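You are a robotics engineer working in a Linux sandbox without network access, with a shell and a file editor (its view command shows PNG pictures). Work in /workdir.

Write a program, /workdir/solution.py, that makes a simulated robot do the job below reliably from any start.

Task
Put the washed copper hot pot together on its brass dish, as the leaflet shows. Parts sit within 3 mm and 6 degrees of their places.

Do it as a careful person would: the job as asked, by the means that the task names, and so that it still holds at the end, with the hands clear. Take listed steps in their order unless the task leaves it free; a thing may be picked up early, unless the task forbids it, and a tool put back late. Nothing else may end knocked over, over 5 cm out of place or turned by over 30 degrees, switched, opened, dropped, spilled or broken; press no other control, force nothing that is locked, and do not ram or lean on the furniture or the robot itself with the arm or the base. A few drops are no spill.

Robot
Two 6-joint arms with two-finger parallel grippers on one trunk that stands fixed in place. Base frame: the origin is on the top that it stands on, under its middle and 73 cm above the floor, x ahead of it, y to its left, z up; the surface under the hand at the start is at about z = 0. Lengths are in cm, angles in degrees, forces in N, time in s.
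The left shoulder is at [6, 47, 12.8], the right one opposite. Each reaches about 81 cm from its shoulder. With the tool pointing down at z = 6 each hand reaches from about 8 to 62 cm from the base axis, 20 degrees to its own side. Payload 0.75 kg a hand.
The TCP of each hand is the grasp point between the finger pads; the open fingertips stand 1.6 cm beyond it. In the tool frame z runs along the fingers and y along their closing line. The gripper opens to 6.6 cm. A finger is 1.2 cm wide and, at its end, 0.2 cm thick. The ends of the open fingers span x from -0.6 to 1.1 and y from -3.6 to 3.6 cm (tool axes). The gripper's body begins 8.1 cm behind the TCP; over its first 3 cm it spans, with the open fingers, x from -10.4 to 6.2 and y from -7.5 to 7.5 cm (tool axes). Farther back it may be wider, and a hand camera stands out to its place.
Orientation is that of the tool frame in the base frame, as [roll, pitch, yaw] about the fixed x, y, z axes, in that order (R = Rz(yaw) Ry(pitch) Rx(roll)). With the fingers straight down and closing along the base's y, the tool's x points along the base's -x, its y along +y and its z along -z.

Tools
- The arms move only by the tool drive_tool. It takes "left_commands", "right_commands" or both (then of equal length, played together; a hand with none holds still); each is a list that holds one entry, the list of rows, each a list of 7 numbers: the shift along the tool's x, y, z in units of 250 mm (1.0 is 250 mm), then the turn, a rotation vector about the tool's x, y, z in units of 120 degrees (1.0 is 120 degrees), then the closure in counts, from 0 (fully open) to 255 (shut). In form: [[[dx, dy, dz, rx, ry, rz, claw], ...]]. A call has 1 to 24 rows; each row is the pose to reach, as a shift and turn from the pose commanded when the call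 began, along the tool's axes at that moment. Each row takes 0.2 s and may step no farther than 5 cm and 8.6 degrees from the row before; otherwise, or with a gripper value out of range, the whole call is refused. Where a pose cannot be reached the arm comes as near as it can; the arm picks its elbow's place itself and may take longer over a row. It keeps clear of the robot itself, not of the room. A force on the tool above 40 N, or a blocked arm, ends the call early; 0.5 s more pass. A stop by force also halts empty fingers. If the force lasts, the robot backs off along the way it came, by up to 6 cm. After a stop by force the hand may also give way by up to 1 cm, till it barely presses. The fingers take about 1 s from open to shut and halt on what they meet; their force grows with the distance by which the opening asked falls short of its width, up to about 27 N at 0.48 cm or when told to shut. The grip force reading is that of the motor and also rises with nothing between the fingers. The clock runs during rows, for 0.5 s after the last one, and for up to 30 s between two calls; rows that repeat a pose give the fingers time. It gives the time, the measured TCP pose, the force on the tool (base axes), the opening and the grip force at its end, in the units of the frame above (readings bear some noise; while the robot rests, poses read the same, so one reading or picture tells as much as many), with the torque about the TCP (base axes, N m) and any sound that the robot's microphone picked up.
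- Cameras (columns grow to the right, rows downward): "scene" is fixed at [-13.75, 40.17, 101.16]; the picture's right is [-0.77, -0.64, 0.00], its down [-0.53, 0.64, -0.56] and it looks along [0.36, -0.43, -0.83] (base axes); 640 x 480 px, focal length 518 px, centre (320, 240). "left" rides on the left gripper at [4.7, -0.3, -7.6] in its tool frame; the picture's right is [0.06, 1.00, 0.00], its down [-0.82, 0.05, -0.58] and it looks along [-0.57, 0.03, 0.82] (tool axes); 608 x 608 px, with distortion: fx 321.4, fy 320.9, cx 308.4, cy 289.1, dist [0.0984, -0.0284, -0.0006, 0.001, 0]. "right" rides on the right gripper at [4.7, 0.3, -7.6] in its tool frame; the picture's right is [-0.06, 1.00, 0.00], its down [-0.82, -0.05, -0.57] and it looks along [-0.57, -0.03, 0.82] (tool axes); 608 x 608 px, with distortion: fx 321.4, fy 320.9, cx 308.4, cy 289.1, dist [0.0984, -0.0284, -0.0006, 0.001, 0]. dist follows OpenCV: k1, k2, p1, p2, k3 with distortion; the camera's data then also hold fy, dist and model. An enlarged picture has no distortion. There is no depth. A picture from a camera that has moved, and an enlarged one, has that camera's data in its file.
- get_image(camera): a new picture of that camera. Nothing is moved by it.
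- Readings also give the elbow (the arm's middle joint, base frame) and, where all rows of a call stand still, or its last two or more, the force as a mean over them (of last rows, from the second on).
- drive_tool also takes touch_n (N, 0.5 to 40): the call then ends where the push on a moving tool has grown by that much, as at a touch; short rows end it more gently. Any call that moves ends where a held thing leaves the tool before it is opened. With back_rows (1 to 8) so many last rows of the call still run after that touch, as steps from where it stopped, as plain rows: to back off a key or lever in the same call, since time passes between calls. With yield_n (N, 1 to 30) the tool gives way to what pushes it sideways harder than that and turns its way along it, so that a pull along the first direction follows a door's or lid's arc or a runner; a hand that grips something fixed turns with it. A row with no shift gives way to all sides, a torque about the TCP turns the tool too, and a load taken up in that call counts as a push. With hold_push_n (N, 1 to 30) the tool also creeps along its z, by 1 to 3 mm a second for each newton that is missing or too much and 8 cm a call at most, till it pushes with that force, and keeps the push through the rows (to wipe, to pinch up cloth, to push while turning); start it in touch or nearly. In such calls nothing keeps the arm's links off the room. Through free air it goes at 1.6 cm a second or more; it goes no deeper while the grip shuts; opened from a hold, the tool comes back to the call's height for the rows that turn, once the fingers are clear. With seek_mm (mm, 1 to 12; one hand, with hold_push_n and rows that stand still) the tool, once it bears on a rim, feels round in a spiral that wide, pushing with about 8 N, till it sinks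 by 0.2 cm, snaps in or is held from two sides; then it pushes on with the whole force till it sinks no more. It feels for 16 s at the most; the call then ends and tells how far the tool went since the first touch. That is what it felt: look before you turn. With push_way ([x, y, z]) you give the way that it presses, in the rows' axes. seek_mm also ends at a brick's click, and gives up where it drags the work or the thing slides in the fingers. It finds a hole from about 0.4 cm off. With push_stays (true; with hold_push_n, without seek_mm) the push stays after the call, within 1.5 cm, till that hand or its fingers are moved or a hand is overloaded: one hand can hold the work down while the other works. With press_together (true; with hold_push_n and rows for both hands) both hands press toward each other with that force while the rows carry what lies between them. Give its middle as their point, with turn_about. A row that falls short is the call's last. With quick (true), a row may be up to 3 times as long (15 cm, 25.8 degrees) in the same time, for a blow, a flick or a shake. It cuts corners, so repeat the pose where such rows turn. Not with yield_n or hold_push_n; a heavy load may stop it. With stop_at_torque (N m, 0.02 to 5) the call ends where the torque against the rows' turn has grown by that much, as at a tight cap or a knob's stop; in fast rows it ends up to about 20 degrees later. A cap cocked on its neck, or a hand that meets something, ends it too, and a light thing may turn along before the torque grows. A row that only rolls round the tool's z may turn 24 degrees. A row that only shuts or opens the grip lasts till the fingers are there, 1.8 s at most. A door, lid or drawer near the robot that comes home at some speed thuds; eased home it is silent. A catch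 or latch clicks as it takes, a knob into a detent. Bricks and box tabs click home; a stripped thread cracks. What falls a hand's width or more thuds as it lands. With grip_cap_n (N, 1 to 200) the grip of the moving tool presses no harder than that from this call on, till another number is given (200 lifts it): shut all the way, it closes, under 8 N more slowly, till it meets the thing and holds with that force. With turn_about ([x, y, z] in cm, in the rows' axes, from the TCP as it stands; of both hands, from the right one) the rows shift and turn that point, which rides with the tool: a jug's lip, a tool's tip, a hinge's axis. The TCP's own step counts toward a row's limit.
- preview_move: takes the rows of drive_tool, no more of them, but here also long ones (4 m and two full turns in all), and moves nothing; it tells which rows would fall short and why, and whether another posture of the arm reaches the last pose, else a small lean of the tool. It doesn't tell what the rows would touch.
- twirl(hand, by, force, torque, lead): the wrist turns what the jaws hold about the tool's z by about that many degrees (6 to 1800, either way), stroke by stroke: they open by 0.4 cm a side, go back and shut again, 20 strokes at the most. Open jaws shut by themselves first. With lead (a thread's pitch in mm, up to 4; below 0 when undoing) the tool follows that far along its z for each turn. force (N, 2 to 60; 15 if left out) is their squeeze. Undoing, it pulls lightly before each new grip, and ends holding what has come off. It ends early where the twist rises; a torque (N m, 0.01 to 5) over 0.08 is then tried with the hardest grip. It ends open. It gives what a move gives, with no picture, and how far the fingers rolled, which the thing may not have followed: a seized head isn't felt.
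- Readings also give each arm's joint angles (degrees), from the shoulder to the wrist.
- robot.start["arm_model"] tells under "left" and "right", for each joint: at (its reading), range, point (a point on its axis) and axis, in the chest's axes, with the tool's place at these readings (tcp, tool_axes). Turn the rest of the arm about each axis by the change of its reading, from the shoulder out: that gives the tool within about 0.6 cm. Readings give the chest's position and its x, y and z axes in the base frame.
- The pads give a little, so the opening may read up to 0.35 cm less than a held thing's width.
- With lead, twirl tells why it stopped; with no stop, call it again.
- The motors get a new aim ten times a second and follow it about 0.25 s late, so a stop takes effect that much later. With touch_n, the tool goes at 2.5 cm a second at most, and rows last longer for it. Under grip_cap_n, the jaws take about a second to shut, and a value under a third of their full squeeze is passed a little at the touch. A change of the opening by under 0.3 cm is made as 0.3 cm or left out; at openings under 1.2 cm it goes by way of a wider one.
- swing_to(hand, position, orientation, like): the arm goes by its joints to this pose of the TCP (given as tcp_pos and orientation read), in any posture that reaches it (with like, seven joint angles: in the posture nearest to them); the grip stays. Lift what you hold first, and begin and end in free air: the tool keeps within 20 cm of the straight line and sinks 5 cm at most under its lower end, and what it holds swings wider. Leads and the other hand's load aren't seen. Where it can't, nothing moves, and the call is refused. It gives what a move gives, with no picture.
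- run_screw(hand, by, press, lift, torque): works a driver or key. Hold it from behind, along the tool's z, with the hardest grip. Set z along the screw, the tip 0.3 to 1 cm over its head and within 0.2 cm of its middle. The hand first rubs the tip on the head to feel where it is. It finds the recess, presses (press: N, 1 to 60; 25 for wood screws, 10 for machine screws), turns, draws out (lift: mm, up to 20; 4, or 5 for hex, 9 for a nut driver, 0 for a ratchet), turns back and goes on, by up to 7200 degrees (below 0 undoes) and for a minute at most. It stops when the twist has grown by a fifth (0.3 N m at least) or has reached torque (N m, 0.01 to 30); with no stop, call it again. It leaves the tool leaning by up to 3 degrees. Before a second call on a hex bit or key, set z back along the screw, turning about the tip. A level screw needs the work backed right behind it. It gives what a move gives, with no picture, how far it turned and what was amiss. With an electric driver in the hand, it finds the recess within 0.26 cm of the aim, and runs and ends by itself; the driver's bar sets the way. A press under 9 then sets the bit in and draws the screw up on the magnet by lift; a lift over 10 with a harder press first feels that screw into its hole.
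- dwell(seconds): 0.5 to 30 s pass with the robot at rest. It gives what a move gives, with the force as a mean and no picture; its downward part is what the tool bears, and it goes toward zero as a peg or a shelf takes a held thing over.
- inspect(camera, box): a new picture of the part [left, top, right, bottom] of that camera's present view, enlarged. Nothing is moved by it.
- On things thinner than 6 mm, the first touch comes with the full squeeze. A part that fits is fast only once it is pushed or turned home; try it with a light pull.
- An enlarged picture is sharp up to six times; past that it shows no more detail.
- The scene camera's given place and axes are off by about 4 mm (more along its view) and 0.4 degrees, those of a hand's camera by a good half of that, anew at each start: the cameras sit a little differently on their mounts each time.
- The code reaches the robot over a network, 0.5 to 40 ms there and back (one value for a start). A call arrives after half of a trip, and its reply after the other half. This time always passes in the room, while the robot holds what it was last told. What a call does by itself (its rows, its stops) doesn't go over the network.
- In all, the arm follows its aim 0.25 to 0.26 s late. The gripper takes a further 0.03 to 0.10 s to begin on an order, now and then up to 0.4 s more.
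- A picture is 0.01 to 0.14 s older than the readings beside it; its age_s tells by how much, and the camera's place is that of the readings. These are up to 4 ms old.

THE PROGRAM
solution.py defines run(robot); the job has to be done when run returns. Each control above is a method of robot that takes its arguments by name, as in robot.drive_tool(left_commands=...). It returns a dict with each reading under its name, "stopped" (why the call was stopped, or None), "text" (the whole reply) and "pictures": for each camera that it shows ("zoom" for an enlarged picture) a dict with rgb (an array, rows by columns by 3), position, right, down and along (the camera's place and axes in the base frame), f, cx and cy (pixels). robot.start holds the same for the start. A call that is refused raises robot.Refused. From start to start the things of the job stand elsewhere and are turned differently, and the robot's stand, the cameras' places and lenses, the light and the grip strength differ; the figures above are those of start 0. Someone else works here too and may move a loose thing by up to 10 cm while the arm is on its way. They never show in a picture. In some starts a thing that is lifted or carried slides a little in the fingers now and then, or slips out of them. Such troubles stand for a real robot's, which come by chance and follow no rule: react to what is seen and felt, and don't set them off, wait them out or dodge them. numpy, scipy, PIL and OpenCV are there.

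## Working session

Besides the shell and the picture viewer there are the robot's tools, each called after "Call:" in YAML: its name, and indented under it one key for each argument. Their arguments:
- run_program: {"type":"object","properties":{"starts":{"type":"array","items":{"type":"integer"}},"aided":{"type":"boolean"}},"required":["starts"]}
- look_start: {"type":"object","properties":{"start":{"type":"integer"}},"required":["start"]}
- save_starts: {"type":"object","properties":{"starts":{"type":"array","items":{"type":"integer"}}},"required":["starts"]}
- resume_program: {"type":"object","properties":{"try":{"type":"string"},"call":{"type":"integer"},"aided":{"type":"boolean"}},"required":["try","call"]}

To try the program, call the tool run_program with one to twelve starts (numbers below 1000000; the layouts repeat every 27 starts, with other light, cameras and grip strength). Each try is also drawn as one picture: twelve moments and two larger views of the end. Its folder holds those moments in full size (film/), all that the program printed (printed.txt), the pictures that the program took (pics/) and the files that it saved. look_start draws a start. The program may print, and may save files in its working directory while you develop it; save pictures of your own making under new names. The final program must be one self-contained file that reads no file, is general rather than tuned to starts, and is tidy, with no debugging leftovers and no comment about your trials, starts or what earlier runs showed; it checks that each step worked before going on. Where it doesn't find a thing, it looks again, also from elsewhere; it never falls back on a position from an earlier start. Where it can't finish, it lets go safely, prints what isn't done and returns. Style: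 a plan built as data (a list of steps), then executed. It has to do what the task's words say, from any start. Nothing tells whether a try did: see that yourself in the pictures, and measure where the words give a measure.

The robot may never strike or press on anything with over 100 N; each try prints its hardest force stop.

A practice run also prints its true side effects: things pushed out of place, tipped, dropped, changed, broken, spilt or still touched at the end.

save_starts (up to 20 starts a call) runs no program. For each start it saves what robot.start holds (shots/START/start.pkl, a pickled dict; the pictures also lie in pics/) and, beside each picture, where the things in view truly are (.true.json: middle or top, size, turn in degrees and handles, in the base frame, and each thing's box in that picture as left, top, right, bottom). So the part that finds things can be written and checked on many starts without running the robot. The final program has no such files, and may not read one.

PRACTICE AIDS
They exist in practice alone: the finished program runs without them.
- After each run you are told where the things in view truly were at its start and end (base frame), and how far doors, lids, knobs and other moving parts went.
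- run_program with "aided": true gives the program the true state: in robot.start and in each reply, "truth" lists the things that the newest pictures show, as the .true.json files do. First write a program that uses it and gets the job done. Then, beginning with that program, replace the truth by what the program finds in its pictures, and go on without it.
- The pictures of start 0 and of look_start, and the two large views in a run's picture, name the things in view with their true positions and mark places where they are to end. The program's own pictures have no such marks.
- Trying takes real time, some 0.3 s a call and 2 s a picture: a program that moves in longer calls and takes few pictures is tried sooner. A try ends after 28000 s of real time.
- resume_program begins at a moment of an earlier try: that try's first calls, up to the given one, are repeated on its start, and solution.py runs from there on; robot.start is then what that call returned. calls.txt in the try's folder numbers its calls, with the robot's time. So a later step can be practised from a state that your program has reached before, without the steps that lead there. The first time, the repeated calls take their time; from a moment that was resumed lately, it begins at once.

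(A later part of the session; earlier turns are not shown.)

```bash
cd /workdir; ls dev; cat src/80_job.py
```

```text
__pycache__
adopts.py
an1.py
an2.py
an3.py
an4.py
arm.py
armerr.pkl
armerr.py
aud.py
ba.pkl
ba1.py
ba2.pkl
ba2.py
ba3.py
ba4.py
bias1.py
build.py
cal.pkl
cal2.py
calib.py
cum.py
cycles.py
det1.py
det2.py
det3.py
det_a.pkl
det_b.pkl
ed.py
ends.py
exp1.py
exp2.py
exp_plumb.py
exp_pot.py
fing.py
fing2.py
fing3.py
fitsdb.py
handfits.py
hooks.py
hy2.py
hy3.py
hy4.py
hy5.py
hy6.py
hy7.py
hy8.py
hy9.py
jl.py
kin.py
lateral.py
leaf.png
leantest.py
leantest2.py
m1.png
m2.png
m3.png
montage.py
offs.py
pickoff.py
plantest.py
plumb.py
plumb2.py
plumb3.py
plumb4.py
plumb5.py
plumb6.py
potgrip.py
potplan.py
potreach.py
res.pkl
routedbg.py
runpic.py
seats.py
selfc.py
selfc2.py
selfc3.py
selfc4.py
show1.py
show2.py
sol.py
stress.py
stress2.py
sum.sh
t1.py
t2.py
t3.py
tools.py
truth.pkl
truthends.txt
yaw1.py
yaw2.py
yaw3.py


# ---------------------------------------------------------------- the job

TILES = [np.array([29.0, y, 0]) for y in (-52, -20, 12, 44)]
SPOTS = [np.array([x, y, 0.0]) for x, y in ((30, 38), (30, -38), (22, 10), (22, -10), (42, 18), (42, -18), (14, 28), (14, -28),
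                                            (42, 52), (42, -52), (18, -62), (18, 62))]
SLIDE = spread(0.5, 7)
NUDGE = spread((0.9, 0.9, 0.15), 3, 6)
PATIENCE = 7


class Job:
    def __init__(self, robot):
        belief = Belief()
        self.arms = [Arm(robot, belief, side) for side in ("left", "right")]
        self.things = {name: Thing(belief, name) for name in ["dish"] + [step.part for step in PLAN]}
        self.planner = Planner(self.arms, self.things)
        self.sight = Sight(robot, belief, self.planner)
        self.built, self.uncalibrated = [], list(self.arms)

    # moving about

    def nearest(self, point):
        return sorted(self.arms, key=lambda arm: norm(arm.shoulder[:3, 3] - point))

    def travel(self, arm, goal):
        arm.follow(self.planner.route(arm, goal))

    def park(self, arm):
        home = pose(DOWN, arm.shoulder[:3, 3] + [21, 0, 13])
        if norm(arm.tool.T[:3, 3] - home[:3, 3]) > 3:
            self.travel(arm, home)

    def rise(self, arm, height):
        """Lifts the hand straight up, as far as it reaches."""
        poses = arm.line(shifted(arm.tool.T, height * UP), 0.2)
        q = arm.solve(poses)
        within = np.isfinite(arm.strain(q))
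        beyond = np.maximum.accumulate(~within & np.maximum.accumulate(within) | arm.overstretched(q))
        if not beyond[0]:
            arm.follow(poses[~beyond])

    def face(self, arm, target, distance, elevation, screens, baseline=None):
        """Brings an empty hand's camera to look at the target. Returns whether there was a way."""
        for tool in self.planner.vantages(arm, target, distance, elevation, screens, baseline)[:4]:
            try:
                route = self.planner.route(arm, tool)
            except Trouble:
                continue
            arm.follow(route)
            arm.grip(OPEN)
            return True
        return False

    # finding things

    def overlook(self, arm, spot):
        """A picture of a spot from well above it, taken into the belief; none if the arm finds no way."""
        elevation = (55, 75, 40)[self.planner.setbacks // 2 % 3]
        self.park(self.planner.other(arm))
        if not self.face(arm, spot, 40, elevation, []):
            return []
        picture = self.sight.snap(arm)
        self.sight.review(picture)
        return [picture]

    def confirm(self, thing):
        """Looks from close by at a part that only the scene camera has shown."""
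        pictures = self.overlook(self.nearest(thing.middle)[0], thing.middle)
        if pictures and not thing.checked:
            self.lose(thing)
        self.sight.discover(pictures)

    def survey(self):
        """Checks that the loose things lie where they did, and searches for those that do not."""
        for arm in self.arms:
            self.park(arm)
        pictures = [self.sight.snap(None, tile, 32) for tile in TILES]
        fits = [self.sight.review(picture, *self.stack()[1:], learn=False) for picture in pictures]
        for thing in self.planner.known():
            own = [each[thing] for each in fits if thing in each]
            if any(found.good() for found in own):
                thing.in_scene = thing.in_scene or any(found.good(0.45) and found.share > 0.8 for found in own)
            elif thing.in_scene and any(found.share > 0.8 for found in own):
                thing.known = False
        self.sight.discover(pictures)
        while self.uncalibrated and self.things["dish"].known:
            self.sight.discover(self.overlook(self.uncalibrated[0], self.things["dish"].T[:3, 3]))
            self.uncalibrated.pop(0)
        for thing in self.planner.known():
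            if thing.known and not thing.checked:
                self.confirm(thing)
        for thing in self.planner.lost():
            if thing.last is not None:
                self.search_near(thing)
        for spot, far in [(spot, far) for far in (False, True) for spot in SPOTS]:
            if self.planner.lost():
                pictures = self.overlook(self.arms[int(spot[1] < 0) ^ far], spot)
                for fallen in (False, True)[:1 + bool(self.planner.setbacks)]:
                    self.sight.discover(pictures, fallen=fallen)
        missing = self.planner.lost()
        if missing:
            self.sight.vacant = []
            for thing in self.planner.known(*self.stack()):
                self.lose(thing)
            raise Trouble("not found: " + ", ".join(thing.name for thing in missing))

    def search_near(self, thing):
        """Looks round the place where a thing was last, from both sides; a dropped one may lie on the stack."""
        place = thing.last * [1, 1, 0]
        floors = [0.6] + thing.dropped * [self.top(each) for each in self.stack() if each.kind in ("dish", "grate", "lid")]
        for arm in self.nearest(place):
            pictures = [] if thing.known else self.overlook(arm, place)
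            for fallen, floor in product((False, True)[:1 + thing.dropped], floors):
                area = around(place, 30) if floor < BOARD else around(self.things["dish"].middle, 8)
                self.sight.discover(pictures, floor, fallen, area)

    def lose(self, thing, dropped=False):
        thing.known, thing.dropped = False, dropped
        thing.reset(thing.T, spread(1, 1))

    # checking the stack

    def stack(self):
        return [self.things["dish"]] + [self.things[step.part] for step in self.built]

    @staticmethod
    def top(thing):
        return thing.T[2, 3] + thing.shape.lathes[0].profile[:, 1].max()

    def seat(self, step):
        return self.things[step.on].T @ pose(about(2, step.yaw or 0), step.rise * UP)

    def misfit(self, step):
        """How far the part is from its seat: sideways, and in height or tilt at its rim."""
        thing = self.things[step.part]
        miss = inv(self.seat(step)) @ thing.T
        aside = norm(miss[:2, 3]) + (0 if step.yaw is None else 0.3 * thing.shape.radius * abs(miss[1, 0]))
        return aside, abs(miss[2, 3]) + thing.shape.radius * np.radians(angle(miss[:3, 2], UP))

    def sits(self, step):
        aside, height = self.misfit(step)
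        return aside < 0.3 and height < 0.3 + 0.01 * self.things[step.part].shape.radius

    def watch(self, arms, step):
        """Measures a part against the stack with those arms' cameras. Returns the stacked parts found missing."""
        thing, base, dish = self.things[step.part], self.things[step.on], self.things["dish"]
        centre = (thing.middle + base.middle) / 2
        radius = max(each.shape.span + norm(each.middle - centre) for each in (thing, base))
        thing.loosen(spread(0.1, 1.2))
        dish.loosen(spread((0.05, 0.05, 0), 0, 0.3))
        marks = sorted((each for each in self.stack() if each is not thing), key=lambda each: (each is not base, -each.core))
        fits, part_seen, need = {each: [] for each in marks}, False, LOOKS[thing.kind].faint
        for arm in arms:
            picture = self.sight.snap(arm, centre, radius)
            for each in marks:
                fits[each].append(self.sight.track(picture, each))
            part_seen |= self.sight.track(picture, thing, None if part_seen else SLIDE, need).good(need)
        if not any(found.good() for own in fits.values() for found in own):
            self.lose(dish)
            raise Trouble(f"the {base.name} is not where it was")
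        if not part_seen:
            if not any(arm.held is thing for arm in self.arms):
                self.lose(thing, dropped=True)
            raise Trouble(f"the {thing.name} was not seen over its seat")
        return [each for each, own in fits.items()
                if any(found.share > 0.45 for found in own) and not any(found.good(0.15) for found in own)]

    def strike_off(self, gone):
        """Takes parts that have left their seats off the list of those done."""
        for step in list(self.built):
            thing = self.things[step.part]
            if thing in gone and not any(other.on == step.part for other in self.built):
                print(f"Setback: the {thing.name} has left its seat.")
                self.built.remove(step)
                self.lose(thing, dropped=True)

    def plumb(self):
        """Measures from two sides how far the stacked parts stand off the dish's axis."""
        dish, *parts = self.stack()
        target = dish.middle + 5 * UP
        for thing in parts:
            thing.loosen(spread((0.1, 0.1, 0), 0))
        for arm, baseline in zip(self.arms, np.array([(2, 2, 0), (2, -2, 0)])):
            self.park(self.planner.other(arm))
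            if self.face(arm, target, 30, 20, [], baseline):
                picture = self.sight.snap(arm, target, 15)
                for thing in sorted(self.stack(), key=lambda each: -each.core):
                    self.sight.track(picture, thing)

    def gauge_pot(self):
        """Finds from above how the seated pot is turned, since the lids meet along its handles."""
        pot = self.things["pot"]
        lidded = any(thing.parent is pot for thing in self.things.values())
        for elevation, arm in product((60, 80, 45), self.nearest(pot.middle)):
            self.park(self.planner.other(arm))
            if self.face(arm, pot.middle, 32, elevation, [], pot.T[:3, 0]):
                picture = self.sight.snap(arm, pot.middle, pot.shape.span + 2)
                if self.sight.track(picture, pot, NUDGE).good() and self.sight.gauge(picture, pot, 5 * lidded) or lidded:
                    return
        raise Trouble("the pot's handles were not seen")

    # handling parts

    def spot(self, arm, thing):
        picture, before = self.sight.snap(arm), thing.T
        thing.loosen(spread(0.15, 1.5))
        if not self.sight.track(picture, thing, NUDGE).good():
            self.lose(thing)
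            self.sight.discover([picture], fallen=True, allowed=around(thing.middle, 4))
            self.sight.vacant += [thing.middle] * (not thing.known)
            raise Trouble(f"the {thing.name} is not where it was")
        self.sight.review(picture, thing)
        if angle(before[:3, 0], thing.T[:3, 0]) > 20:
            raise Trouble(f"the {thing.name} is turned otherwise than it seemed")

    def pick(self, arm, thing, grasp):
        grip, tool = thing.grip, thing.T @ grasp
        clear = (thing.shape.skin[:, 2].max() - grip.low + 1.3) * UP
        self.planner.tried.append((arm, tool))
        self.park(self.planner.other(arm))
        self.travel(arm, self.planner.hover(arm, thing, tool, clear[2]))
        arm.grip(OPEN)
        self.spot(arm, thing)
        for _ in range(3):
            above = shifted(thing.T @ grasp, clear)
            arm.settle(above, within=0.2)
            self.spot(arm, thing)
            if norm(shifted(thing.T @ grasp, clear)[:3, 3] - above[:3, 3]) < 0.5:
                break
        arm.grip(grip.room)
        tool = thing.T @ grasp
        arm.settle(shifted(tool, clear), within=0.2)
        arm.glide(tool, 0.12)
        if arm.height_over(tool) < 0.95:
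            arm.settle(tool, within=0.13, tries=2)
        if arm.height_over(tool) < 0.5:
            arm.grip(0)
        if not arm.holds(thing):
            arm.grip(grip.room)
            self.lose(thing)
            raise Trouble(f"the fingers did not close on the {thing.name}")
        thing.reset(inv(grasp), spread(0.2, 3), arm.tool)
        arm.held, thing.in_scene = thing, False
        self.rise(arm, 3)
        arm.settle(shifted(tool, 3 * UP), within=0.4)

    def place(self, arm, step, seat):
        """Lowers the held part into its seat, a pose in the frame of the part below, and checks that it sits."""
        thing, base, helper = self.things[step.part], self.things[step.on], self.planner.other(arm)
        wide, high, low = step.aside, step.high, step.low

        def tool(aside, up):
            T = base.T @ seat @ pose(p=(0, aside, up)) @ inv(thing.local)
            q = arm.solve(T)
            if np.isinf(arm.strain(q)) or arm.overstretched(q):
                raise Trouble(f"the {thing.name} cannot be brought to its seat in this grip")
            return T

        def align():
            for _ in range(4):
                arm.settle(tool(0, low), thing.local[:3, 3])
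                self.watch(eyes, step)
                miss = apply(tool(0, low) @ thing.local, thing.shape.skin) - apply(thing.T, thing.shape.skin)
                if norm(miss[:, :2], axis=1).max() < 0.2 and abs(miss[:, 2]).max() < 0.45:
                    return

        self.travel(arm, tool(wide, high))
        target = (base.T @ seat)[:3, 3] + UP
        screens = [screen for screen in self.sight.screens(helper, thing, *self.stack()) if not isinstance(screen[0], Block)]
        eyes = [helper] * self.face(helper, target, 24, 28, screens, unit(arm.camera.T[:3, 3] - target)) + [arm]
        self.watch(eyes, step)
        arm.settle(tool(wide, high), thing.local[:3, 3], within=0.2)
        arm.glide(tool(wide / 3, low + 1), 0.25)
        for _ in range(5):
            align()
            heights = [np.inf]
            for push in 0.25, 0.7, 1.2:
                arm.glide(shifted(tool(0, 0), -push * UP), 0.06)
                heights.append(arm.height_over(tool(0, 0)))
                if not 0.15 < heights[-1] < heights[-2] - 0.04:
                    break
            self.watch(eyes, step)
            if self.misfit(step)[1] < 0.3 + 0.02 * thing.shape.radius:
                break
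            slope = (inv(base.T) @ thing.T)[2, 0]
            if step.yaw is not None and abs(slope) > 0.055:
                base.spin(1.3 * np.sign(slope))     # a lid's raised corner lies on a tab of the pot
            else:
                seat[:2, 3] -= 0.11 * unit((inv(base.T) @ thing.T)[:2, 3])
            arm.glide(tool(0, low), 0.15)
        else:
            raise Trouble(f"the {thing.name} did not go down into its seat")
        self.centre(arm, step, eyes, shifted(tool(0, 0), -0.1 * UP))
        self.release(arm, base)
        for _ in range(2):
            gone = self.watch(eyes, step)
            if self.sits(step):
                local = pose(about(2, heading(thing.local[:3, 0])), (*thing.local[:2, 3], step.rise))
                thing.reset(local, spread((0.04, 0.04, 0.04), 0.25, 0.5), base)
                self.built.append(step)
                return self.strike_off(gone)
        raise Trouble(f"the {thing.name} does not sit right")

    def centre(self, arm, step, eyes, tool):
        """Eases a part that is down in its seat toward the dish's axis, so that the seats' play does not add up."""
        for _ in range(2):
            seat, axis, at = (T[:3, 3] * [1, 1, 0] for T in (self.seat(step), self.things["dish"].T, arm.held.T))
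            miss = seat + unit(axis - seat) * min(norm(axis - seat), 0.12) - at
            if norm(miss) < 0.12:
                return
            tool = shifted(tool, 0.8 * miss)
            arm.glide(tool, 0.06)
            self.watch(eyes, step)

    def set_down(self, arm, goal):
        thing = arm.held
        self.travel(arm, shifted(goal, 3 * UP) @ inv(thing.local))
        picture = self.sight.snap(arm)
        self.sight.track(picture, thing, SLIDE)
        self.sight.review(picture, thing)
        arm.settle(shifted(goal, 1.5 * UP) @ inv(thing.local), thing.local[:3, 3], within=0.3)
        arm.glide(shifted(goal, -0.8 * UP) @ inv(thing.local), 0.1)
        self.release(arm, None)

    def release(self, arm, base):
        thing, arm.held = arm.held, None
        thing.reset(inv(base.T) @ thing.T if base else thing.T, spread(0.15, 2) if base else spread(0.5, 3), base)
        arm.grip(thing.grip.room)
        self.rise(arm, thing.shape.skin[:, 2].max() - thing.grip.low + 2)
        arm.grip(OPEN)

    def let_go(self, arm):
        """Lowers what is held onto whatever lies beneath it."""
        drops = np.outer(np.arange(0, 40, 0.2), UP)
        skins = apply(arm.held.T, arm.held.shape.skin) - drops[:, None]
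        touching = clearance(skins, self.planner.obstacles(arm.held)).min(axis=1) < 0.3
        try:
            arm.glide(shifted(arm.tool.T, -drops[touching.argmax()]), 0.1)
        finally:
            self.release(arm, None)

    def match_lids(self, step):
        """Gives each lid the side of the pot that is easier for it."""
        first, second = self.things["lid 1"], self.things["lid 2"]
        sources = [self.planner.source_costs(lid) for lid in (first, second)]
        seats = [self.planner.seat_costs(first, step, self.seat(step) @ pose(about(2, yaw))) for yaw in (0, 180)]
        costs = np.minimum([[self.planner.transfer_cost(source, seat) for seat in seats] for source in sources], 200)
        if np.trace(costs[::-1]) < np.trace(costs):
            first.name, second.name = second.name, first.name
            self.things.update({lid.name: lid for lid in (first, second)})

    def assemble(self, step):
        if step.plumb:
            self.plumb()
        if step.yaw is not None:
            self.gauge_pot()
            if not any(self.things[name].parent for name in ("lid 1", "lid 2")):
                self.match_lids(step)
        thing = self.things[step.part]
        for _ in range(3):
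            leg = self.planner.leg(thing, step, self.seat(step))
            if leg is None:
                self.sight.vacant.append(thing.middle)
                self.lose(thing)
                raise Trouble(f"no arm can move the {thing.name} from where it seems to lie")
            arm, grasp, goal, final = leg
            seat = inv(self.things[step.on].T) @ goal
            self.pick(arm, thing, grasp)
            if final:
                return self.place(arm, step, seat)
            self.set_down(arm, goal)
        raise Trouble(f"found no grip to bring the {thing.name} to its seat")

    def recover(self):
        """Frees both hands: what is still held is set down on the board."""
        for arm in self.arms:
            if arm.held and not arm.holds(arm.held):
                self.lose(arm.held, dropped=True)
                arm.held = None
            if arm.held:
                self.rise(arm, 3.5)
                self.set_down(arm, self.planner.resting_place(arm))
            else:
                arm.grip(max(arm.opening, 2))
                if self.planner.hemmed_in(arm):
                    self.rise(arm, 6)
                arm.grip(OPEN)

    def execute(self, plan):
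        """Works through the steps, and after a setback frees the hands, looks again and tries anew."""
        self.planner.setbacks = 0
        while self.planner.setbacks < PATIENCE and len(self.built) < len(plan):
            try:
                if self.planner.setbacks:
                    self.recover()
                self.survey()
                self.assemble(next(step for step in plan if step not in self.built))
                self.planner.setbacks, self.planner.tried, self.sight.vacant = 0, [], []
            except SETBACKS as trouble:
                print(f"Setback: {trouble}.")
                self.planner.setbacks += 1
        return [step for step in plan if step not in self.built]

    def leave(self):
        """Frees the hands and takes them away from the work."""
        for attempt in range(6):
            try:
                for arm in self.arms:
                    if arm.held and attempt > 2:
                        self.let_go(arm)
                if self.planner.setbacks:
                    self.recover()
                for arm in self.arms:
                    self.park(arm)
                return
            except SETBACKS as trouble:
                print(f"Setback: {trouble}.")
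                self.planner.setbacks += 1
        print("Not done: the hands are not back at rest.")


def run(robot):
    job = Job(robot)
    undone = job.execute(PLAN)
    job.leave()
    for step in undone:
        print(f"Not done: the {step.part} is not on the {step.on}.")
    if not undone:
        print("The hot pot stands assembled on its dish.")
```

```bash
cd /workdir; cat src/50_arm.py; cat src/25_parts.py | sed -n 55,110p
```

```text
# ---------------------------------------------------------------- arms

OPEN = 6.6
FINGERTIP = np.array([0.28, 0, 1.6])
DOWN = np.diag([-1.0, 1.0, -1.0])
FLANGE = about(1, 90)
JOINT_RANGE = np.array([[-135, 135], [-70, 70], [16, 158], [-110, 110], [15, 123], [-171, 171]], float)
JOINT_OFFSETS = np.array([1.2, 0.8, 1.0, 2.5, 1.5, 3.0])
JOINT_PLAY = np.array([0.27, 1.6, -0.65, 0.22, 0.45, 0.25])
FADE = (1, 0.85, 0.85, 0.65, 0.65, 0.35, 0.35, 0, 0)
SLACK = spread(0.15, 0.35)
FINGER = np.array([(x, y, z) for z, xs, thick in ((1.6, (-0.25, 0.8), 0.2), (-4.5, (-1.3, 2.1), 2.7), (-8.1, (-1.4, 2.0), 2.6))
                   for x in xs for y in (0, thick)])
FINGER_BALLS = np.array([(-0.05, 0.12, 1.35, 0.25), (0.6, 0.12, 1.35, 0.25), (-0.05, 0.35, 0.4, 0.45), (0.65, 0.35, 0.4, 0.45),
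                         (-0.05, 0.6, -0.9, 0.65), (0.75, 0.6, -0.9, 0.65), (0, 0.95, -2.6, 1.0), (0.8, 0.95, -2.6, 1.0),
                         (0.3, 1.3, -5.0, 2.0), (0.3, 1.3, -7.3, 2.0)])
HAND_BALLS = np.array([(x, y, -10.2, 2.8) for x in (-4, 0, 3.6) for y in (-5, 0, 5)]
                      + [(-8.2, y, -10.4, 3.0) for y in (-2.5, 2.5)]
                      + [(5.2, 0, -8.8, 2.6), (-7, 0, -14, 3.8), (0, 0, -14, 4.8), (0, 0, -18, 4.5)])
LINK_BALLS = np.array([(0.5, 0, 4.5), (0.75, 0, 4.5), (1, 0, 5), (1, 0.2, 4), (1, 0.4, 4), (1, 0.6, 4), (1, 0.8, 4), (1, 1, 4.5)])


class Linkage(Frame):
    """An arm's six joints, in degrees. Their errors are the offsets of the true angles from the read ones."""

    def __init__(self, belief, lengths, parent):
        super().__init__(belief, np.eye(4), np.diag(JOINT_OFFSETS ** 2), parent)
        self.lengths, self.read, self.offsets = lengths, np.zeros(6), np.zeros(6)

    def forward(self, q):
        """The tool's pose, the elbow and the wrist, from the shoulder."""
        q = np.moveaxis(q, -1, 0)
        upper = about(2, q[0]) @ about(1, q[1])
        fore = upper @ about(1, q[2] - 90)
        hand = fore @ about(0, q[3]) @ about(1, q[4]) @ about(0, q[5])
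        elbow = upper[..., 2] * self.lengths[0]
        wrist = elbow + fore[..., 0] * self.lengths[1]
        return pose(hand @ FLANGE, wrist + hand[..., 0] * self.lengths[2]), elbow, wrist

    def inverse(self, T):
        def arccos(value):
            return np.degrees(np.arccos(np.clip(value, -1, 1)))

        def arctan(y, x):
            return np.degrees(np.arctan2(y, x))

        a, b, c = self.lengths
        wrist = T[..., :3, 3] - c * T[..., :3, 2]
        d = norm(wrist, axis=-1)
        azimuth = arctan(wrist[..., 1], wrist[..., 0])
        shoulder = arccos(wrist[..., 2] / d) - arccos((a * a + d * d - b * b) / (2 * a * d))
        bend = arccos((d * d - a * a - b * b) / (2 * a * b))
        M = (about(2, azimuth) @ about(1, shoulder + bend - 90)).swapaxes(-1, -2) @ T[..., :3, :3] @ FLANGE.T
        return np.stack([azimuth, shoulder, bend, arctan(M[..., 1, 0], -M[..., 2, 0]), arccos(M[..., 0, 0]),
                         arctan(M[..., 0, 1], M[..., 0, 2])], -1)

    def freedom(self):
        return step_between(self.local, self.forward(self.read + self.offsets + 0.01 * np.eye(6))[0]).T / 0.01

    def correct(self, step):
        self.offsets = self.offsets + step
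        self.local = self.forward(self.read + self.offsets)[0]


class Arm:
    """Drives one hand to true poses, making up for the joints' offsets and friction."""

    def __init__(self, robot, belief, side):
        self.robot, self.side, self.held = robot, side, None
        start, model = robot.start, robot.start["arm_model"][side]
        points = np.array([model["point"][i] for i in (1, 3, 5)] + [model["tcp"]])
        self.shoulder = pose(p=points[0] + start["chest position"])
        self.base = Frame(belief, self.shoulder, spread(0.4, 0.3))
        self.joints = Linkage(belief, norm(np.diff(points, axis=0), axis=1), self.base)
        self.tool = Frame(belief, np.eye(4), SLACK, self.joints)
        self.note(start)
        self.mount = inv(self.reading) @ camera_pose(start["pictures"][side])
        self.camera = Frame(belief, self.mount, spread(0.2, 0.25), self.tool)
        self.aim, self.sag, self.trials, self.claw = self.joints.read, np.zeros(6), 0, 0

    def note(self, reply):
        """Takes in the readings of a reply."""
        R = Rotation.from_euler("xyz", reply[self.side + "_orientation"], degrees=True).as_matrix()
        self.reading, self.opening = pose(R, reply[self.side + "_tcp_pos"]), reply[self.side + "_opening"]
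        read = self.joints.inverse(inv(self.shoulder) @ self.reading)
        keep = np.exp(-norm(read - self.joints.read) / 30)
        self.tool.local = nudged(np.eye(4), keep * step_between(np.eye(4), self.tool.local))
        self.tool.loosen((1 - keep ** 2) * SLACK, keep)
        self.joints.read = read
        self.joints.correct(0)

    def solve(self, poses):
        """The joint readings at which the tool truly has those poses."""
        return self.joints.inverse(inv(self.base.T) @ poses @ inv(self.tool.local)) - self.joints.offsets

    @property
    def load(self):
        return self.held.grip.load if self.held else Load()

    def stretch(self, q, load, ease=0):
        """The cost of an elbow that is too straight for the load, less an ease, and of a hand too far out."""
        T, _, wrist = self.joints.forward(q)
        reach = (norm(T[..., :2, 3], axis=-1) + norm(wrist[..., :2], axis=-1)) / 2
        return ((load.bend - ease - q[..., 2]).clip(0) / 6) ** 2 + ((reach - load.reach).clip(0) / 1.2) ** 2

    def strain(self, q, load=Load(), ease=0):
        """How awkward a posture is with that load; infinite beyond the joints' ranges."""
        room = np.minimum(q - JOINT_RANGE[:, 0], JOINT_RANGE[:, 1] - q)
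        cost = (6 * np.exp(-room.clip(0) / [5, 5, 14, 15, 9, 10])).sum(axis=-1) + (abs(q[..., 3]) + abs(q[..., 5])) / 200
        return np.where((room > 0).all(axis=-1), cost + self.stretch(q, load, ease), np.inf)

    def overstretched(self, q):
        """Whether the elbow is so straight that its friction would stop the arm with what it holds."""
        return q[..., 2] < (self.load.bend - 24 if self.held else JOINT_RANGE[2, 0])

    def balls(self, q, opening):
        """Centres and radii of spheres round the fingers, the hand and the links, in that order."""
        T, elbow, wrist = self.joints.forward(q + self.joints.offsets)
        finger = FINGER_BALLS + [0, opening / 2, 0, 0]
        hand = np.vstack([finger, finger * [1, -1, 1, 1], HAND_BALLS])
        links = LINK_BALLS[:, :1] * elbow[..., None, :] + LINK_BALLS[:, 1:2] * (wrist - elbow)[..., None, :]
        centres = apply(self.base.T, np.concatenate([apply(T, hand[:, :3]), links], axis=-2))
        return centres, np.r_[hand[:, 3], LINK_BALLS[:, 2]]

    def body(self, first=0):
        return Balls(np.column_stack(self.balls(self.joints.read, self.opening))[first:])

    def fingers(self):
        return [(Block((FINGER + [0, self.opening / 2, 0]) * [1, side, 1]), self.tool.T) for side in (1, -1)]

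    def send(self, aims):
        """Plays joint aims as rows and returns whether they ran through. Raises if the hand lost what it held."""
        rows = inv(self.joints.forward(self.aim)[0]) @ self.joints.forward(aims)[0]
        rows = np.c_[rows[:, :3, 3] / 25, np.degrees(turn_of(rows[:, :3, :3])) / 120]
        commands = [[[*map(float, row), self.claw] for row in rows]]
        try:
            reply = self.robot.drive_tool(**{self.side + "_commands": commands})
        except self.robot.Refused as refusal:
            raise Trouble(f"a move of the {self.side} arm was refused: {refusal}")
        self.note(reply)
        short = "out of reach" in reply["text"]
        self.aim = self.joints.read if short or reply["stopped"] else aims[-1]
        if self.held and not self.holds(self.held):
            raise Trouble(f"the {self.held.name} left the fingers")
        if short:
            raise Trouble(f"a pose was out of the {self.side} arm's reach")
        return not reply["stopped"]

    def holds(self, thing):
        return abs(self.opening - thing.grip.width) < 0.3

    @staticmethod
    def effort(steps):
        """The number of brisk rows that steps take."""
        return np.maximum(norm(steps[..., :3], axis=-1) / 3.0, np.degrees(norm(steps[..., 3:], axis=-1)) / 5.5)

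    def play(self, path, tremor=0, stalls=3):
        """Sends joint angles with sag and tremor added. Goes on more calmly after a stop that friction explains."""
        tremor = np.broadcast_to(tremor, len(path))
        aims = np.vstack([self.aim, path + self.sag + np.outer(tremor, JOINT_PLAY)])
        poses = self.joints.forward(aims)[0]
        counts = np.ceil(self.effort(step_between(poses[:-1], poses[1:])) / 1.5).clip(1).astype(int)
        aims = np.array([a + (b - a) * (k + 1) / n for a, b, n in zip(aims, aims[1:], counts) for k in range(n)])
        if not all(map(self.send, np.array_split(aims, -(-len(aims) // 24)))):
            if not stalls or self.joints.read[2] > self.load.bend + 5:
                raise Trouble(f"the {self.side} arm was stopped on its way")
            reached = norm(path - self.joints.read, axis=1).argmin()
            self.play(path[reached:], tremor[reached:] / 2, stalls - 1)

    def follow(self, poses):
        """Goes through true tool poses, one a row."""
        for part in np.array_split(self.solve(poses), -(-len(poses) // 22)):
            self.play(part)
            lag, self.trials = self.aim - self.joints.read, 0
            self.sag = self.sag.clip(lag - abs(JOINT_PLAY), lag + abs(JOINT_PLAY)).clip(-4, 4)

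    def line(self, goal, pace):
        step = step_between(self.tool.T, goal)
        count = int(self.effort(step) / pace) + 1
        return nudged(self.tool.T, np.outer(np.arange(1, count + 1) / count, step))

    def glide(self, goal, pace):
        """A slow straight move with a fading tremor, which keeps friction from holding the joints off their aims."""
        path = self.solve(self.line(goal, pace))
        tremor = np.r_[np.ones(len(path) - 1), FADE]
        tremor[-2::-2] *= -1
        self.play(path[np.arange(len(tremor)).clip(0, len(path) - 1)], tremor)

    def settle(self, goal, point=(0, 0, 0), within=0.1, tries=6):
        """Closes in on a pose through free air, learning the sag, until that point of the tool is in place."""
        for _ in range(tries):
            miss = apply(goal, point) - apply(self.tool.T, point)
            twist = np.degrees(norm(step_between(self.tool.T, goal)[3:]))
            if self.trials and norm(miss[:2]) < within and abs(miss[2]) < 2.5 * within and twist < 0.3 + 5 * within:
                return
            self.glide(goal, 0.25)
            self.trials += 1
            self.sag = (self.sag + (self.aim - self.joints.read - self.sag) / min(self.trials, 2)).clip(-4, 4)

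    def height_over(self, goal):
        return self.tool.T[2, 3] - goal[2, 3]

    def grip(self, opening):
        claw = int(round(255 * (1 - min(opening, OPEN) / OPEN)))
        if claw != self.claw or opening - self.opening > 0.3:
            self.claw = claw
            self.play(self.aim[None] - self.sag)
    "lid": Look("copper", 0.55, 0.54),
    "pipe": Look("copper", 0.6, 0.57, ((0, -14),)),
    "damper": Look("brass", 0.3, 0.5, ((0, -14), (0, -28), (22, 0), (-22, 0))),
}


class Load(NamedTuple):
    """The postures in which an arm bears a weight with ease."""
    bend: float = 48.0      # a straighter elbow feels its own friction as a large force
    reach: float = np.inf   # farther out, the shoulder hardly lifts it


class Grip(NamedTuple):
    """How a part is pinched, in its own frame."""
    low: float      # height of the fingertips over the part's foot
    deep: float     # how far the fingertips go past the pinch
    width: float    # the opening on the part
    room: float     # the opening before and after
    at: tuple = (0, 0)
    wall: float = 0.0   # the radius of a wall that is pinched
    load: Load = Load()


GRIPS = {
    "pan": Grip(1.1, 0.8, 5.0, 6.6),
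    "grate": Grip(0.45, 0.8, 5.49, 6.6),
    "pedestal": Grip(3.9, 1.1, 0.4, 2.0, wall=3.95),
    "pot": Grip(7.4, 1.4, 4.55, 6.6, load=Load(66, 50)),
    "lid": Grip(1.4, 0.8, 1.7, 3.4, at=(0, 5.0)),
    "pipe": Grip(4.0, 1.4, 4.4, 6.6),
    "damper": Grip(1.6, 0.8, 1.68, 3.4),
}


class Step(NamedTuple):
    """A part goes on another."""
    part: str
    on: str
    rise: float             # how high it sits there
    high: float             # how far over that it arrives
    low: float              # and is lined up
    aside: float = 0.0      # how far from the middle it arrives
    yaw: float = None       # its turn, where that matters
    plumb: bool = False     # whether the stack is measured anew before it


PLAN = [
    Step("pan", "dish", 0.6, 3.2, 1.0),
    Step("grate", "pan", 1.8, 3.2, 1.25),
    Step("pedestal", "dish", 0.6, 5.6, 1.1),
    Step("pot", "pedestal", 5.21, 3.2, 1.25),
    Step("lid 1", "pot", 5.1, 6.4, 1.3, aside=1.5, yaw=0, plumb=True),
    Step("lid 2", "pot", 5.1, 6.4, 1.3, aside=1.5, yaw=180),
    Step("pipe", "pot", 7.75, 4.5, 2.7, plumb=True),
    Step("damper", "pipe", 5.8, 3.0, 1.25),
]
```

```bash
cd /workdir; cat dev/plantest.py; echo ------; cat dev/routedbg.py; echo ------; cat dev/hooks.py; echo -----; cat dev/exp_pot.py; ls shots | wc -l
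```

```text
from tools import *
import sol
ALL=pickle.load(open('dev/truth.pkl','rb'))
class Rb: pass
def put(arm,T):
    q=arm.solve(T);arm.joints.read=q;arm.joints.correct(0)
def park(arm): return pose(DOWN,arm.shoulder[:3,3]*[1,1,0]+[22,0,25])
for s in map(int,sys.argv[1].split(',')) if len(sys.argv)>1 else range(27):
    rb=Rb();rb.start=pickle.load(open(f'shots/{s}/start.pkl','rb'));B=Belief();arms=[Arm(rb,B,h) for h in('left','right')]
    things={n:Thing(B,n) for n in ['dish']+[p.part for p in PLAN]};k=0
    for t in ALL[s]:
        n=key(t['name'])
        if n=='lid': k+=1;n=f'lid {k}'
        if n in things: things[n].local=truthpose(t);things[n].known=True
    P=Planner(arms,things);out=[];t0=time.time()
    for a in arms: put(a,park(a))
    for step in PLAN:
        th=things[step.part]
        if not th.known: th.reset(things[step.on].T@pose(p=step.rise*UP),spread(1,1));continue
        seat=things[step.on].T@pose(about(2,step.yaw or 0),step.rise*UP)
        if step.part=='lid 1':
            l=[things['lid 1'],things['lid 2']];src=[P.source_costs(x) for x in l];tg=[P.seat_costs(th,step,seat@pose(about(2,y))) for y in(0,180)]
            c=np.array([[P.transfer_cost(a,b) for b in tg] for a in src])
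            if c[0,1]+c[1,0]<c[0,0]+c[1,1]: l[0].local,l[1].local=l[1].local,l[0].local
        txt=step.part[:4]+':'
        try:
            for it in range(3):
                arm,G,T,final=P.leg(th,step,seat);lean=angle(G[:3,2],-UP)*np.sign((G[:3,2]@G[:3,0]*0+G[2,0])*-1 or 1)
                q1=arm.solve(th.T@G);q2=arm.solve(T@G)
                txt+=f"{arm.side[0].upper()}{lean:.0f}"+('' if final else '>')
                arm.opening=th.grip.room
                h=P.hover(arm,th,th.T@G,th.shape.skin[:,2].max()-th.grip.low+1.3);r=P.route(arm,h);txt+=f"@{angle(apply(inv(h@arm.camera.local),th.middle),UP):.0f}";put(arm,shifted(th.T@G,3*UP));th.reset(inv(G),spread(1,1),arm.tool);arm.held=th;arm.opening=th.grip.width
                hov=T@pose(p=(0,step.aside,step.high))@G if final else shifted(T@G,3*UP)
                r=P.route(arm,hov);put(arm,hov);txt+=f"(n{len(r)} b{min(q1[2],arm.joints.read[2]):.0f})"
                if final:
                    o=P.other(arm);o.opening=6.6;tg=apply(T,[0,0,1.]);v=P.vantages(o,tg,24,28,[(arm.body(20),np.eye(4))]+P.obstacles(th,*[x for x in things.values() if norm((x.T-T)[:2,3])<1]),unit(arm.camera.T[:3,3]-tg))
                    P.route(o,v[0]);e=(v[0]@o.camera.local)[:3,3]-tg;txt+=f"v{norm(e):.0f}/{90-angle(e,UP):.0f}"
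                arm.held=None;th.reset(T,spread(1,1));put(arm,shifted(T@G,4*UP));P.route(arm,park(arm));put(arm,park(arm))
                if final: break
        except Trouble as e:
            txt+=' !!'+str(e);th.reset(seat,spread(1,1))
            for a in arms: a.held=None;put(a,park(a))
        out.append(txt)
    print(s,f'{time.time()-t0:.0f}s',' '.join(out),flush=True)
------
from tools import *
import sol,inspect as I,textwrap
src=textwrap.dedent(I.getsource(Planner.route))
src=src.replace("            continue\n","            LOG.append(('joint',np.unravel_index((excess-np.maximum(excess[0], excess[-1]).clip(0)).argmax(),excess.shape)[1],abs(np.diff(q, axis=0)).max()));continue\n").replace("        if (room >= need).all():","        i=(room-need).argmin();LOG.append(('room',margin,round((room-need).min(),2),round(room[i],2),i,len(room),int((np.minimum(clearance(centres, obstacles), partner.distance(centres) - 1.5) - radii)[i].argmin()),room[0].round(2),room[-1].round(2)))\n        if (room >= need).all():")
sol.LOG=[];exec(src,sol.__dict__)
for f in sorted(glob.glob('/tmp/fails*.pkl')):
    for P,a,goal,what,part in pickle.load(open(f,'rb')):
        sol.LOG.clear();arm=P.arms[a]
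        try: sol.route(P,arm,goal);print('ok now');continue
        except Trouble: pass
        print(what,part,'q0',arm.joints.read.round(),'q1',arm.solve(goal).round())
        import collections
        print('  ',collections.Counter((l[0],int(l[1])) for l in sol.LOG if l[0]=='joint'))
        for l in sorted((l for l in sol.LOG if l[0]=='room'),key=lambda l:-l[2])[:2]: print('  ',*l)
------


# ================================================================ DEV HOOKS
import time as _time, pickle as _pickle, traceback as _tb
np.set_printoptions(precision=2, suppress=True, linewidth=200)
class _D: pass
D = _D()
def L(*a):
    print(f'[{D.calls}]', *a, file=D.log, flush=True)
def _key(n): return n.split()[-1]
_H = dict(dish=1.8, pan=2.6, grate=1.6, pedestal=6, pot=10, lid=3, pipe=6.6, damper=3.2)
def _truthpose(t):
    n = _key(t['name']); R = about(2, t['yaw']); c = np.array(t['centre'])
    if t['tilt']: R = about(1, -t['tilt']) @ R
    return pose(R, c - R @ [0, 4.4 if n == 'lid' else 0, _H[n] / 2])
class _Robot:
    def __init__(s, r): s.r = r; s.start = r.start; s.Refused = r.Refused
    def __getattr__(s, n):
        def call(**k):
            D.calls += 1; r = getattr(s.r, n)(**k); D.clock = r.get('clock', D.clock); D.force = [r.get(a + '_wrist_force') for a in ('left', 'right')]
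            if r.get('truth'): D.truth = r['truth']
            extra = [l for l in r['text'].split('\n') if l and 'joints allow' not in l and not l.startswith(('left_', 'right_', 'chest', 'clock', 'stops so far', 'stopped in'))]
            extra = [l for l in extra if 'stops so far' not in l]
            if n == 'drive_tool' and (r['stopped'] or extra): L('TEXT', (r['stopped'] or '')[:90], extra[:1])
            if n == 'drive_tool' and 'pot' in D.phase:
                a = list(k)[0].split('_')[0]; t = [t for t in r.get('truth') or [] if 'pot' == _key(t['name'])]
                L('     drive', a, len(list(k.values())[0][0]), 'open', r[a + '_opening'], 'grip', r[a + '_finger_force'], 'F', r[a + '_wrist_force'], 'tcp', r[a + '_tcp_pos'], [(x['centre'], x['tilt']) for x in t])
            if n != 'drive_tool': D.pics += 1; D.last = list(r['pictures'].values())[0]
            return r
        return call
def _wrap(cls, name, before=None, after=None):
    f = getattr(cls, name)
    def g(*a, **k):
        if before: before(*a, **k)
        try: r = f(*a, **k)
        except Trouble as e:
            if not getattr(e, 'told', 0): L('TROUBLE in', name, e); e.told = 1
            raise
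        except Exception as e:
            if not getattr(e, 'told', 0): L('CRASH in', name, _tb.format_exc()); print('CRASH', name, repr(e)); e.told = 1
            raise
        if after: after(r, *a, **k)
        return r
    setattr(cls, name, g)
def _flush():
    if D.pic is not None:
        cv2.imwrite(f'v/{D.piccall:04d}_{D.tag}_{D.pic.arm.side[0] if D.pic.arm else "s"}.jpg', D.im, [1, 80])
    D.pic = None
def _canvas(picture):
    if D.pic is not picture:
        _flush(); D.pic, D.piccall, D.tag, D.row = picture, D.calls, D.phase, 0
        D.im = (255 * (picture.rgb[:, :, ::-1] / 255.) ** .6).astype(np.uint8).copy()
_measure = Sight.measure
def _m(self, picture, frame, shape, blur, screens, need=.3, scales=(1, .4, 0), learn=True):
    cam = picture.eye.T @ picture.offset; T0 = frame.T; prior = self.belief.doubt(frame, picture.eye) + blur
    f = _measure(self, picture, frame, shape, blur, screens, need, scales, learn)
    name = getattr(frame, 'name', 'fingers'); st = step_between(T0, f.T); good = f.good(need)
    if not learn and picture.arm: D.alt.append(f'{f.support:.2f}'); return f
    alt, D.alt = D.alt, []
    if f.count < 12: return f
    _canvas(picture)
    if picture.arm and good: D.fits.append(dict(call=D.calls, name=name, phase=D.phase, view=inv(cam) @ f.T, cam=cam, T=f.T, support=f.support, count=f.count, share=f.share, screens=[(next((k for k, v in SHAPES.items() if v is s), None) or s.__dict__, S) for s, S in screens]))
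    px, n, m, _ = outline(picture, cam, shape, f.T, screens)
    if len(px):
        s, e = picture.peaks(px, n, 4); w = pull(s, e, m, np.zeros(6), 1.)[0]
        for p, k in zip(px, w): cv2.circle(D.im, tuple(np.rint(p * 8).astype(int)), 7, ((0, 255, 0) if good else (255, 255, 0)) if k > .3 else (255, 0, 255), -1, cv2.LINE_AA, 3)
    D.row += 1; cv2.putText(D.im, f'{name} {f.support:.2f}', (4, 14 + 16 * D.row), 0, .5, (0, 255, 255), 1)
    L('   fit', picture.arm.side[0] if picture.arm else 's', name, 'OK ' if good else 'BAD', f'{f.support:.2f}/{f.count}/{f.share:.1f} step', st[:3], np.degrees(st[3:]).round(1), f'chi {np.sqrt(st @ inv(prior) @ st):.1f} sd {np.sqrt(np.trace(prior[:3, :3]) / 3):.2f}', *alt)
    return f
Sight.measure = _m
def _phase(p): D.phase = p.replace(' ', '')
def _rel(job, step):
    th = job.things[step.part]; m = inv(job.seat(step)) @ th.T; sd = np.sqrt(np.diag(th.belief.doubt(th, job.things[step.on])))
    return f'rel {m[:3, 3]} tilt {angle(m[:3, 2], UP):.1f} yaw {heading(m[:3, 0]):.1f} sd {sd[:3]} misfit {np.array(job.misfit(step))}'
_wrap(Job, 'pick', lambda s, arm, th, g: (_phase('pick' + th.name), L('PICK', th.name, arm.side, 'lean', round(float(np.degrees(np.arcsin(g[2, 0])))), th.T[:3, 3], 'tilt', round(angle(th.T[:3, 2], UP)), 'q', arm.solve(th.T @ g).round(), 't', D.clock)))
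_wrap(Job, 'place', lambda s, arm, st, *a: (_phase('place' + st.part), L('PLACE', st.part, arm.side)))
_wrap(Job, 'set_down', lambda s, arm, g: (_phase('down' + arm.held.name), L('SETDOWN', g[:3, 3])))
_wrap(Job, 'watch', None, lambda r, s, arms, step: L('  watch None', _rel(s, step), [t.name for t in r]))
_wrap(Job, 'release', lambda s, arm, base: L('  release'))
_wrap(Planner, 'route', None, lambda r, s, arm, goal: L('  route', arm.side, len(r), 'to', goal[:3, 3], 'zmax', r[:, 2, 3].max().round(1), 'q', arm.solve(goal).round()))
_wrap(Arm, 'grip', None, lambda r, s, o: L('  grip', o, '->', s.opening))
def _c0(s, *a, **k): D.c0 = D.calls
_wrap(Arm, 'settle', _c0, lambda r, s, goal, point=(0, 0, 0), within=.1, tries=0: L('  settle', D.calls - D.c0, 'calls, off', apply(s.tool.T, point) - apply(goal, point), f'{np.degrees(norm(step_between(goal, s.tool.T)[3:])):.1f}', 'sag', s.sag))
_wrap(Arm, 'glide', None, lambda r, s, goal, pace: pace != .25 and L('  glide off', (s.tool.T - goal)[:3, 3], 'lag-sag', s.aim - s.joints.read - s.sag))
_wrap(Job, 'survey', lambda s: (_phase('survey'), L('SURVEY')))
_wrap(Job, 'recover', lambda s: (_phase('recover'), L('RECOVER')))
_wrap(Job, 'overlook', lambda s, arm, spot, *a: L(' overlook', arm.side, spot, 'lost', [t.name for t in s.planner.lost()]))
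_wrap(Job, 'assemble')
_wrap(Job, 'plumb', lambda s: (_phase('plumb'), L('PLUMB', [(t.name, (t.middle - s.things['dish'].middle)[:2]) for t in s.stack() if t.kind in ('pedestal', 'pot')])), lambda r, s: L('PLUMBED', [(t.name, (t.middle - s.things['dish'].middle)[:2]) for t in s.stack() if t.kind in ('pedestal', 'pot')]))
_wrap(Job, 'gauge_pot', lambda s: (_phase('gauge'), L('GAUGE')))
_wrap(Job, 'centre', lambda s, *a: L('  centre'), lambda r, s, arm, *a: L('  centred', (arm.held.T - s.things['dish'].T)[:2, 3]))
_wrap(Sight, 'adopt', None, lambda r, s, pic, th, T: L(' ADOPT', th.name, pic.arm.side if pic.arm else 'scene', th.middle, 'tilt', round(angle(th.T[:3, 2], UP))))
_wrap(Sight, 'matches', None, lambda r, s, pic, kind, floor, fallen, *a: r and max(q for q, _ in r) > .35 and L('   match', kind, floor, fallen, [(round(float(q), 2), (pic.eye.T @ T)[:3, 3].round().tolist()) for q, T in r if q > .35]))
_wrap(Frame, 'spin', lambda s, d: L('  SPIN', d))
_hy = handle_yaw
def handle_yaw(*a):
    y = _hy(*a)
    L('   handle yaw', y)
    return y
_run = run
def run(robot):
    import os; os.makedirs('v', exist_ok=True)
    D.log, D.calls, D.pics, D.pic, D.phase, D.truth, D.clock = open('log.txt', 'w'), 0, 0, None, 'start', [], 0
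    D.fits = []; D.alt = []; t0 = _time.time(); c0 = _time.process_time()
    try: _run(_Robot(robot))
    except Exception: L(_tb.format_exc()); print(_tb.format_exc()[-200:])
    finally: _flush(); _pickle.dump(D.fits, open('fits.pkl', 'wb'))
    print(f'calls {D.calls} pics {D.pics} wall {_time.time() - t0:.0f} cpu {_time.process_time() - c0:.0f} clock {D.clock}')
-----

# ================================================================ EXPERIMENT
def _grasp(lean, yaw, low, deep):
    s, c = np.sin(np.radians(lean)), np.cos(np.radians(lean))
    return pose(about(2, yaw)) @ pose(about(1, -lean) @ DOWN, (0, 0, low + 0.5 * abs(s) + deep * c)) @ pose(p=deep * UP - FINGERTIP)
def _exp(robot):
    job = Job(robot); job.survey()
    pot = job.things['pot']; step = PLAN[3]
    seat = job.things['dish'].T @ pose(p=5.81 * UP)
    home = pot.T.copy(); arm = job.arms[1]
    send = Arm.send
    def spy(self, aims):
        for part in np.array_split(aims, -(-len(aims) // D.chunk)) if self.held else [aims]:
            r = send(self, part)
            if self.held:
                p = job.sight.snap(self)
                f = job.sight.measure(p, pot, pot.shape, spread(1.0, 8), job.sight.screens(self, pot), learn=False); D.alt = []
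                m = inv(self.tool.T) @ f.T
                up = m[:3, 2]
                t = [t for t in D.truth if _key(t['name']) == 'pot']
                L('SPY', len(part), f'sup {f.support:.2f} lean {np.degrees(np.arctan2(-up[0], -up[2])):.1f} side {np.degrees(np.arcsin(up[1])):.1f} top', apply(m, (0, 0, 9.94)), 'readtilt', round(angle(pot.T[:3, 2], UP), 1), 'true', [x['tilt'] for x in t], 'open', self.opening, 'q', self.joints.read.round(), 'lag', (self.aim - self.joints.read).round(1))
        return r
    Arm.send = spy
    for lean, low, deep, chunk in (50, 7.4, 1.4, 24), (50, 7.4, 1.4, 5), (50, 6.4, 1.4, 24), (50, 6.6, 2.2, 24), (40, 7.4, 1.4, 24), (50, 7.4, 1.4, 24):
        try:
            D.chunk = chunk
            job.survey()
            source = job.planner.source_costs(pot)[1, list(LEANS).index(lean)]
            target = job.planner.seat_costs(pot, step, seat)[1, list(LEANS).index(lean)]
            azs = heading(pot.T[:3, 3] - arm.shoulder[:3, 3]); 
            # the grasp turned about 50 degrees off the radial line, as the planner had it
            want = azs + 60; yaw = want - heading(pot.T[:3, 0])
            grasp = _grasp(lean, yaw, low, deep)
            goal = pose(about(2, heading(seat[:3, 3] - arm.shoulder[:3, 3]) - yaw), seat[:3, 3])
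            back = pose(about(2, heading(pot.T[:3, 0])), (*home[:2, 3], 0.8))
            L('VARIANT', lean, low, deep, chunk)
            pot.grip = pot.grip._replace(low=low, deep=deep)
            job.pick(arm, pot, grasp)
            L('GO')
            job.travel(arm, shifted(goal, 3.2 * UP) @ inv(pot.local))
            L('BACK')
            job.set_down(arm, back)
        except Trouble as e:
            L('FAILED', e); job.planner.setbacks = 0
            try: job.recover()
            except Trouble as e: L('FAILED again', e)
_run = _exp
27
```

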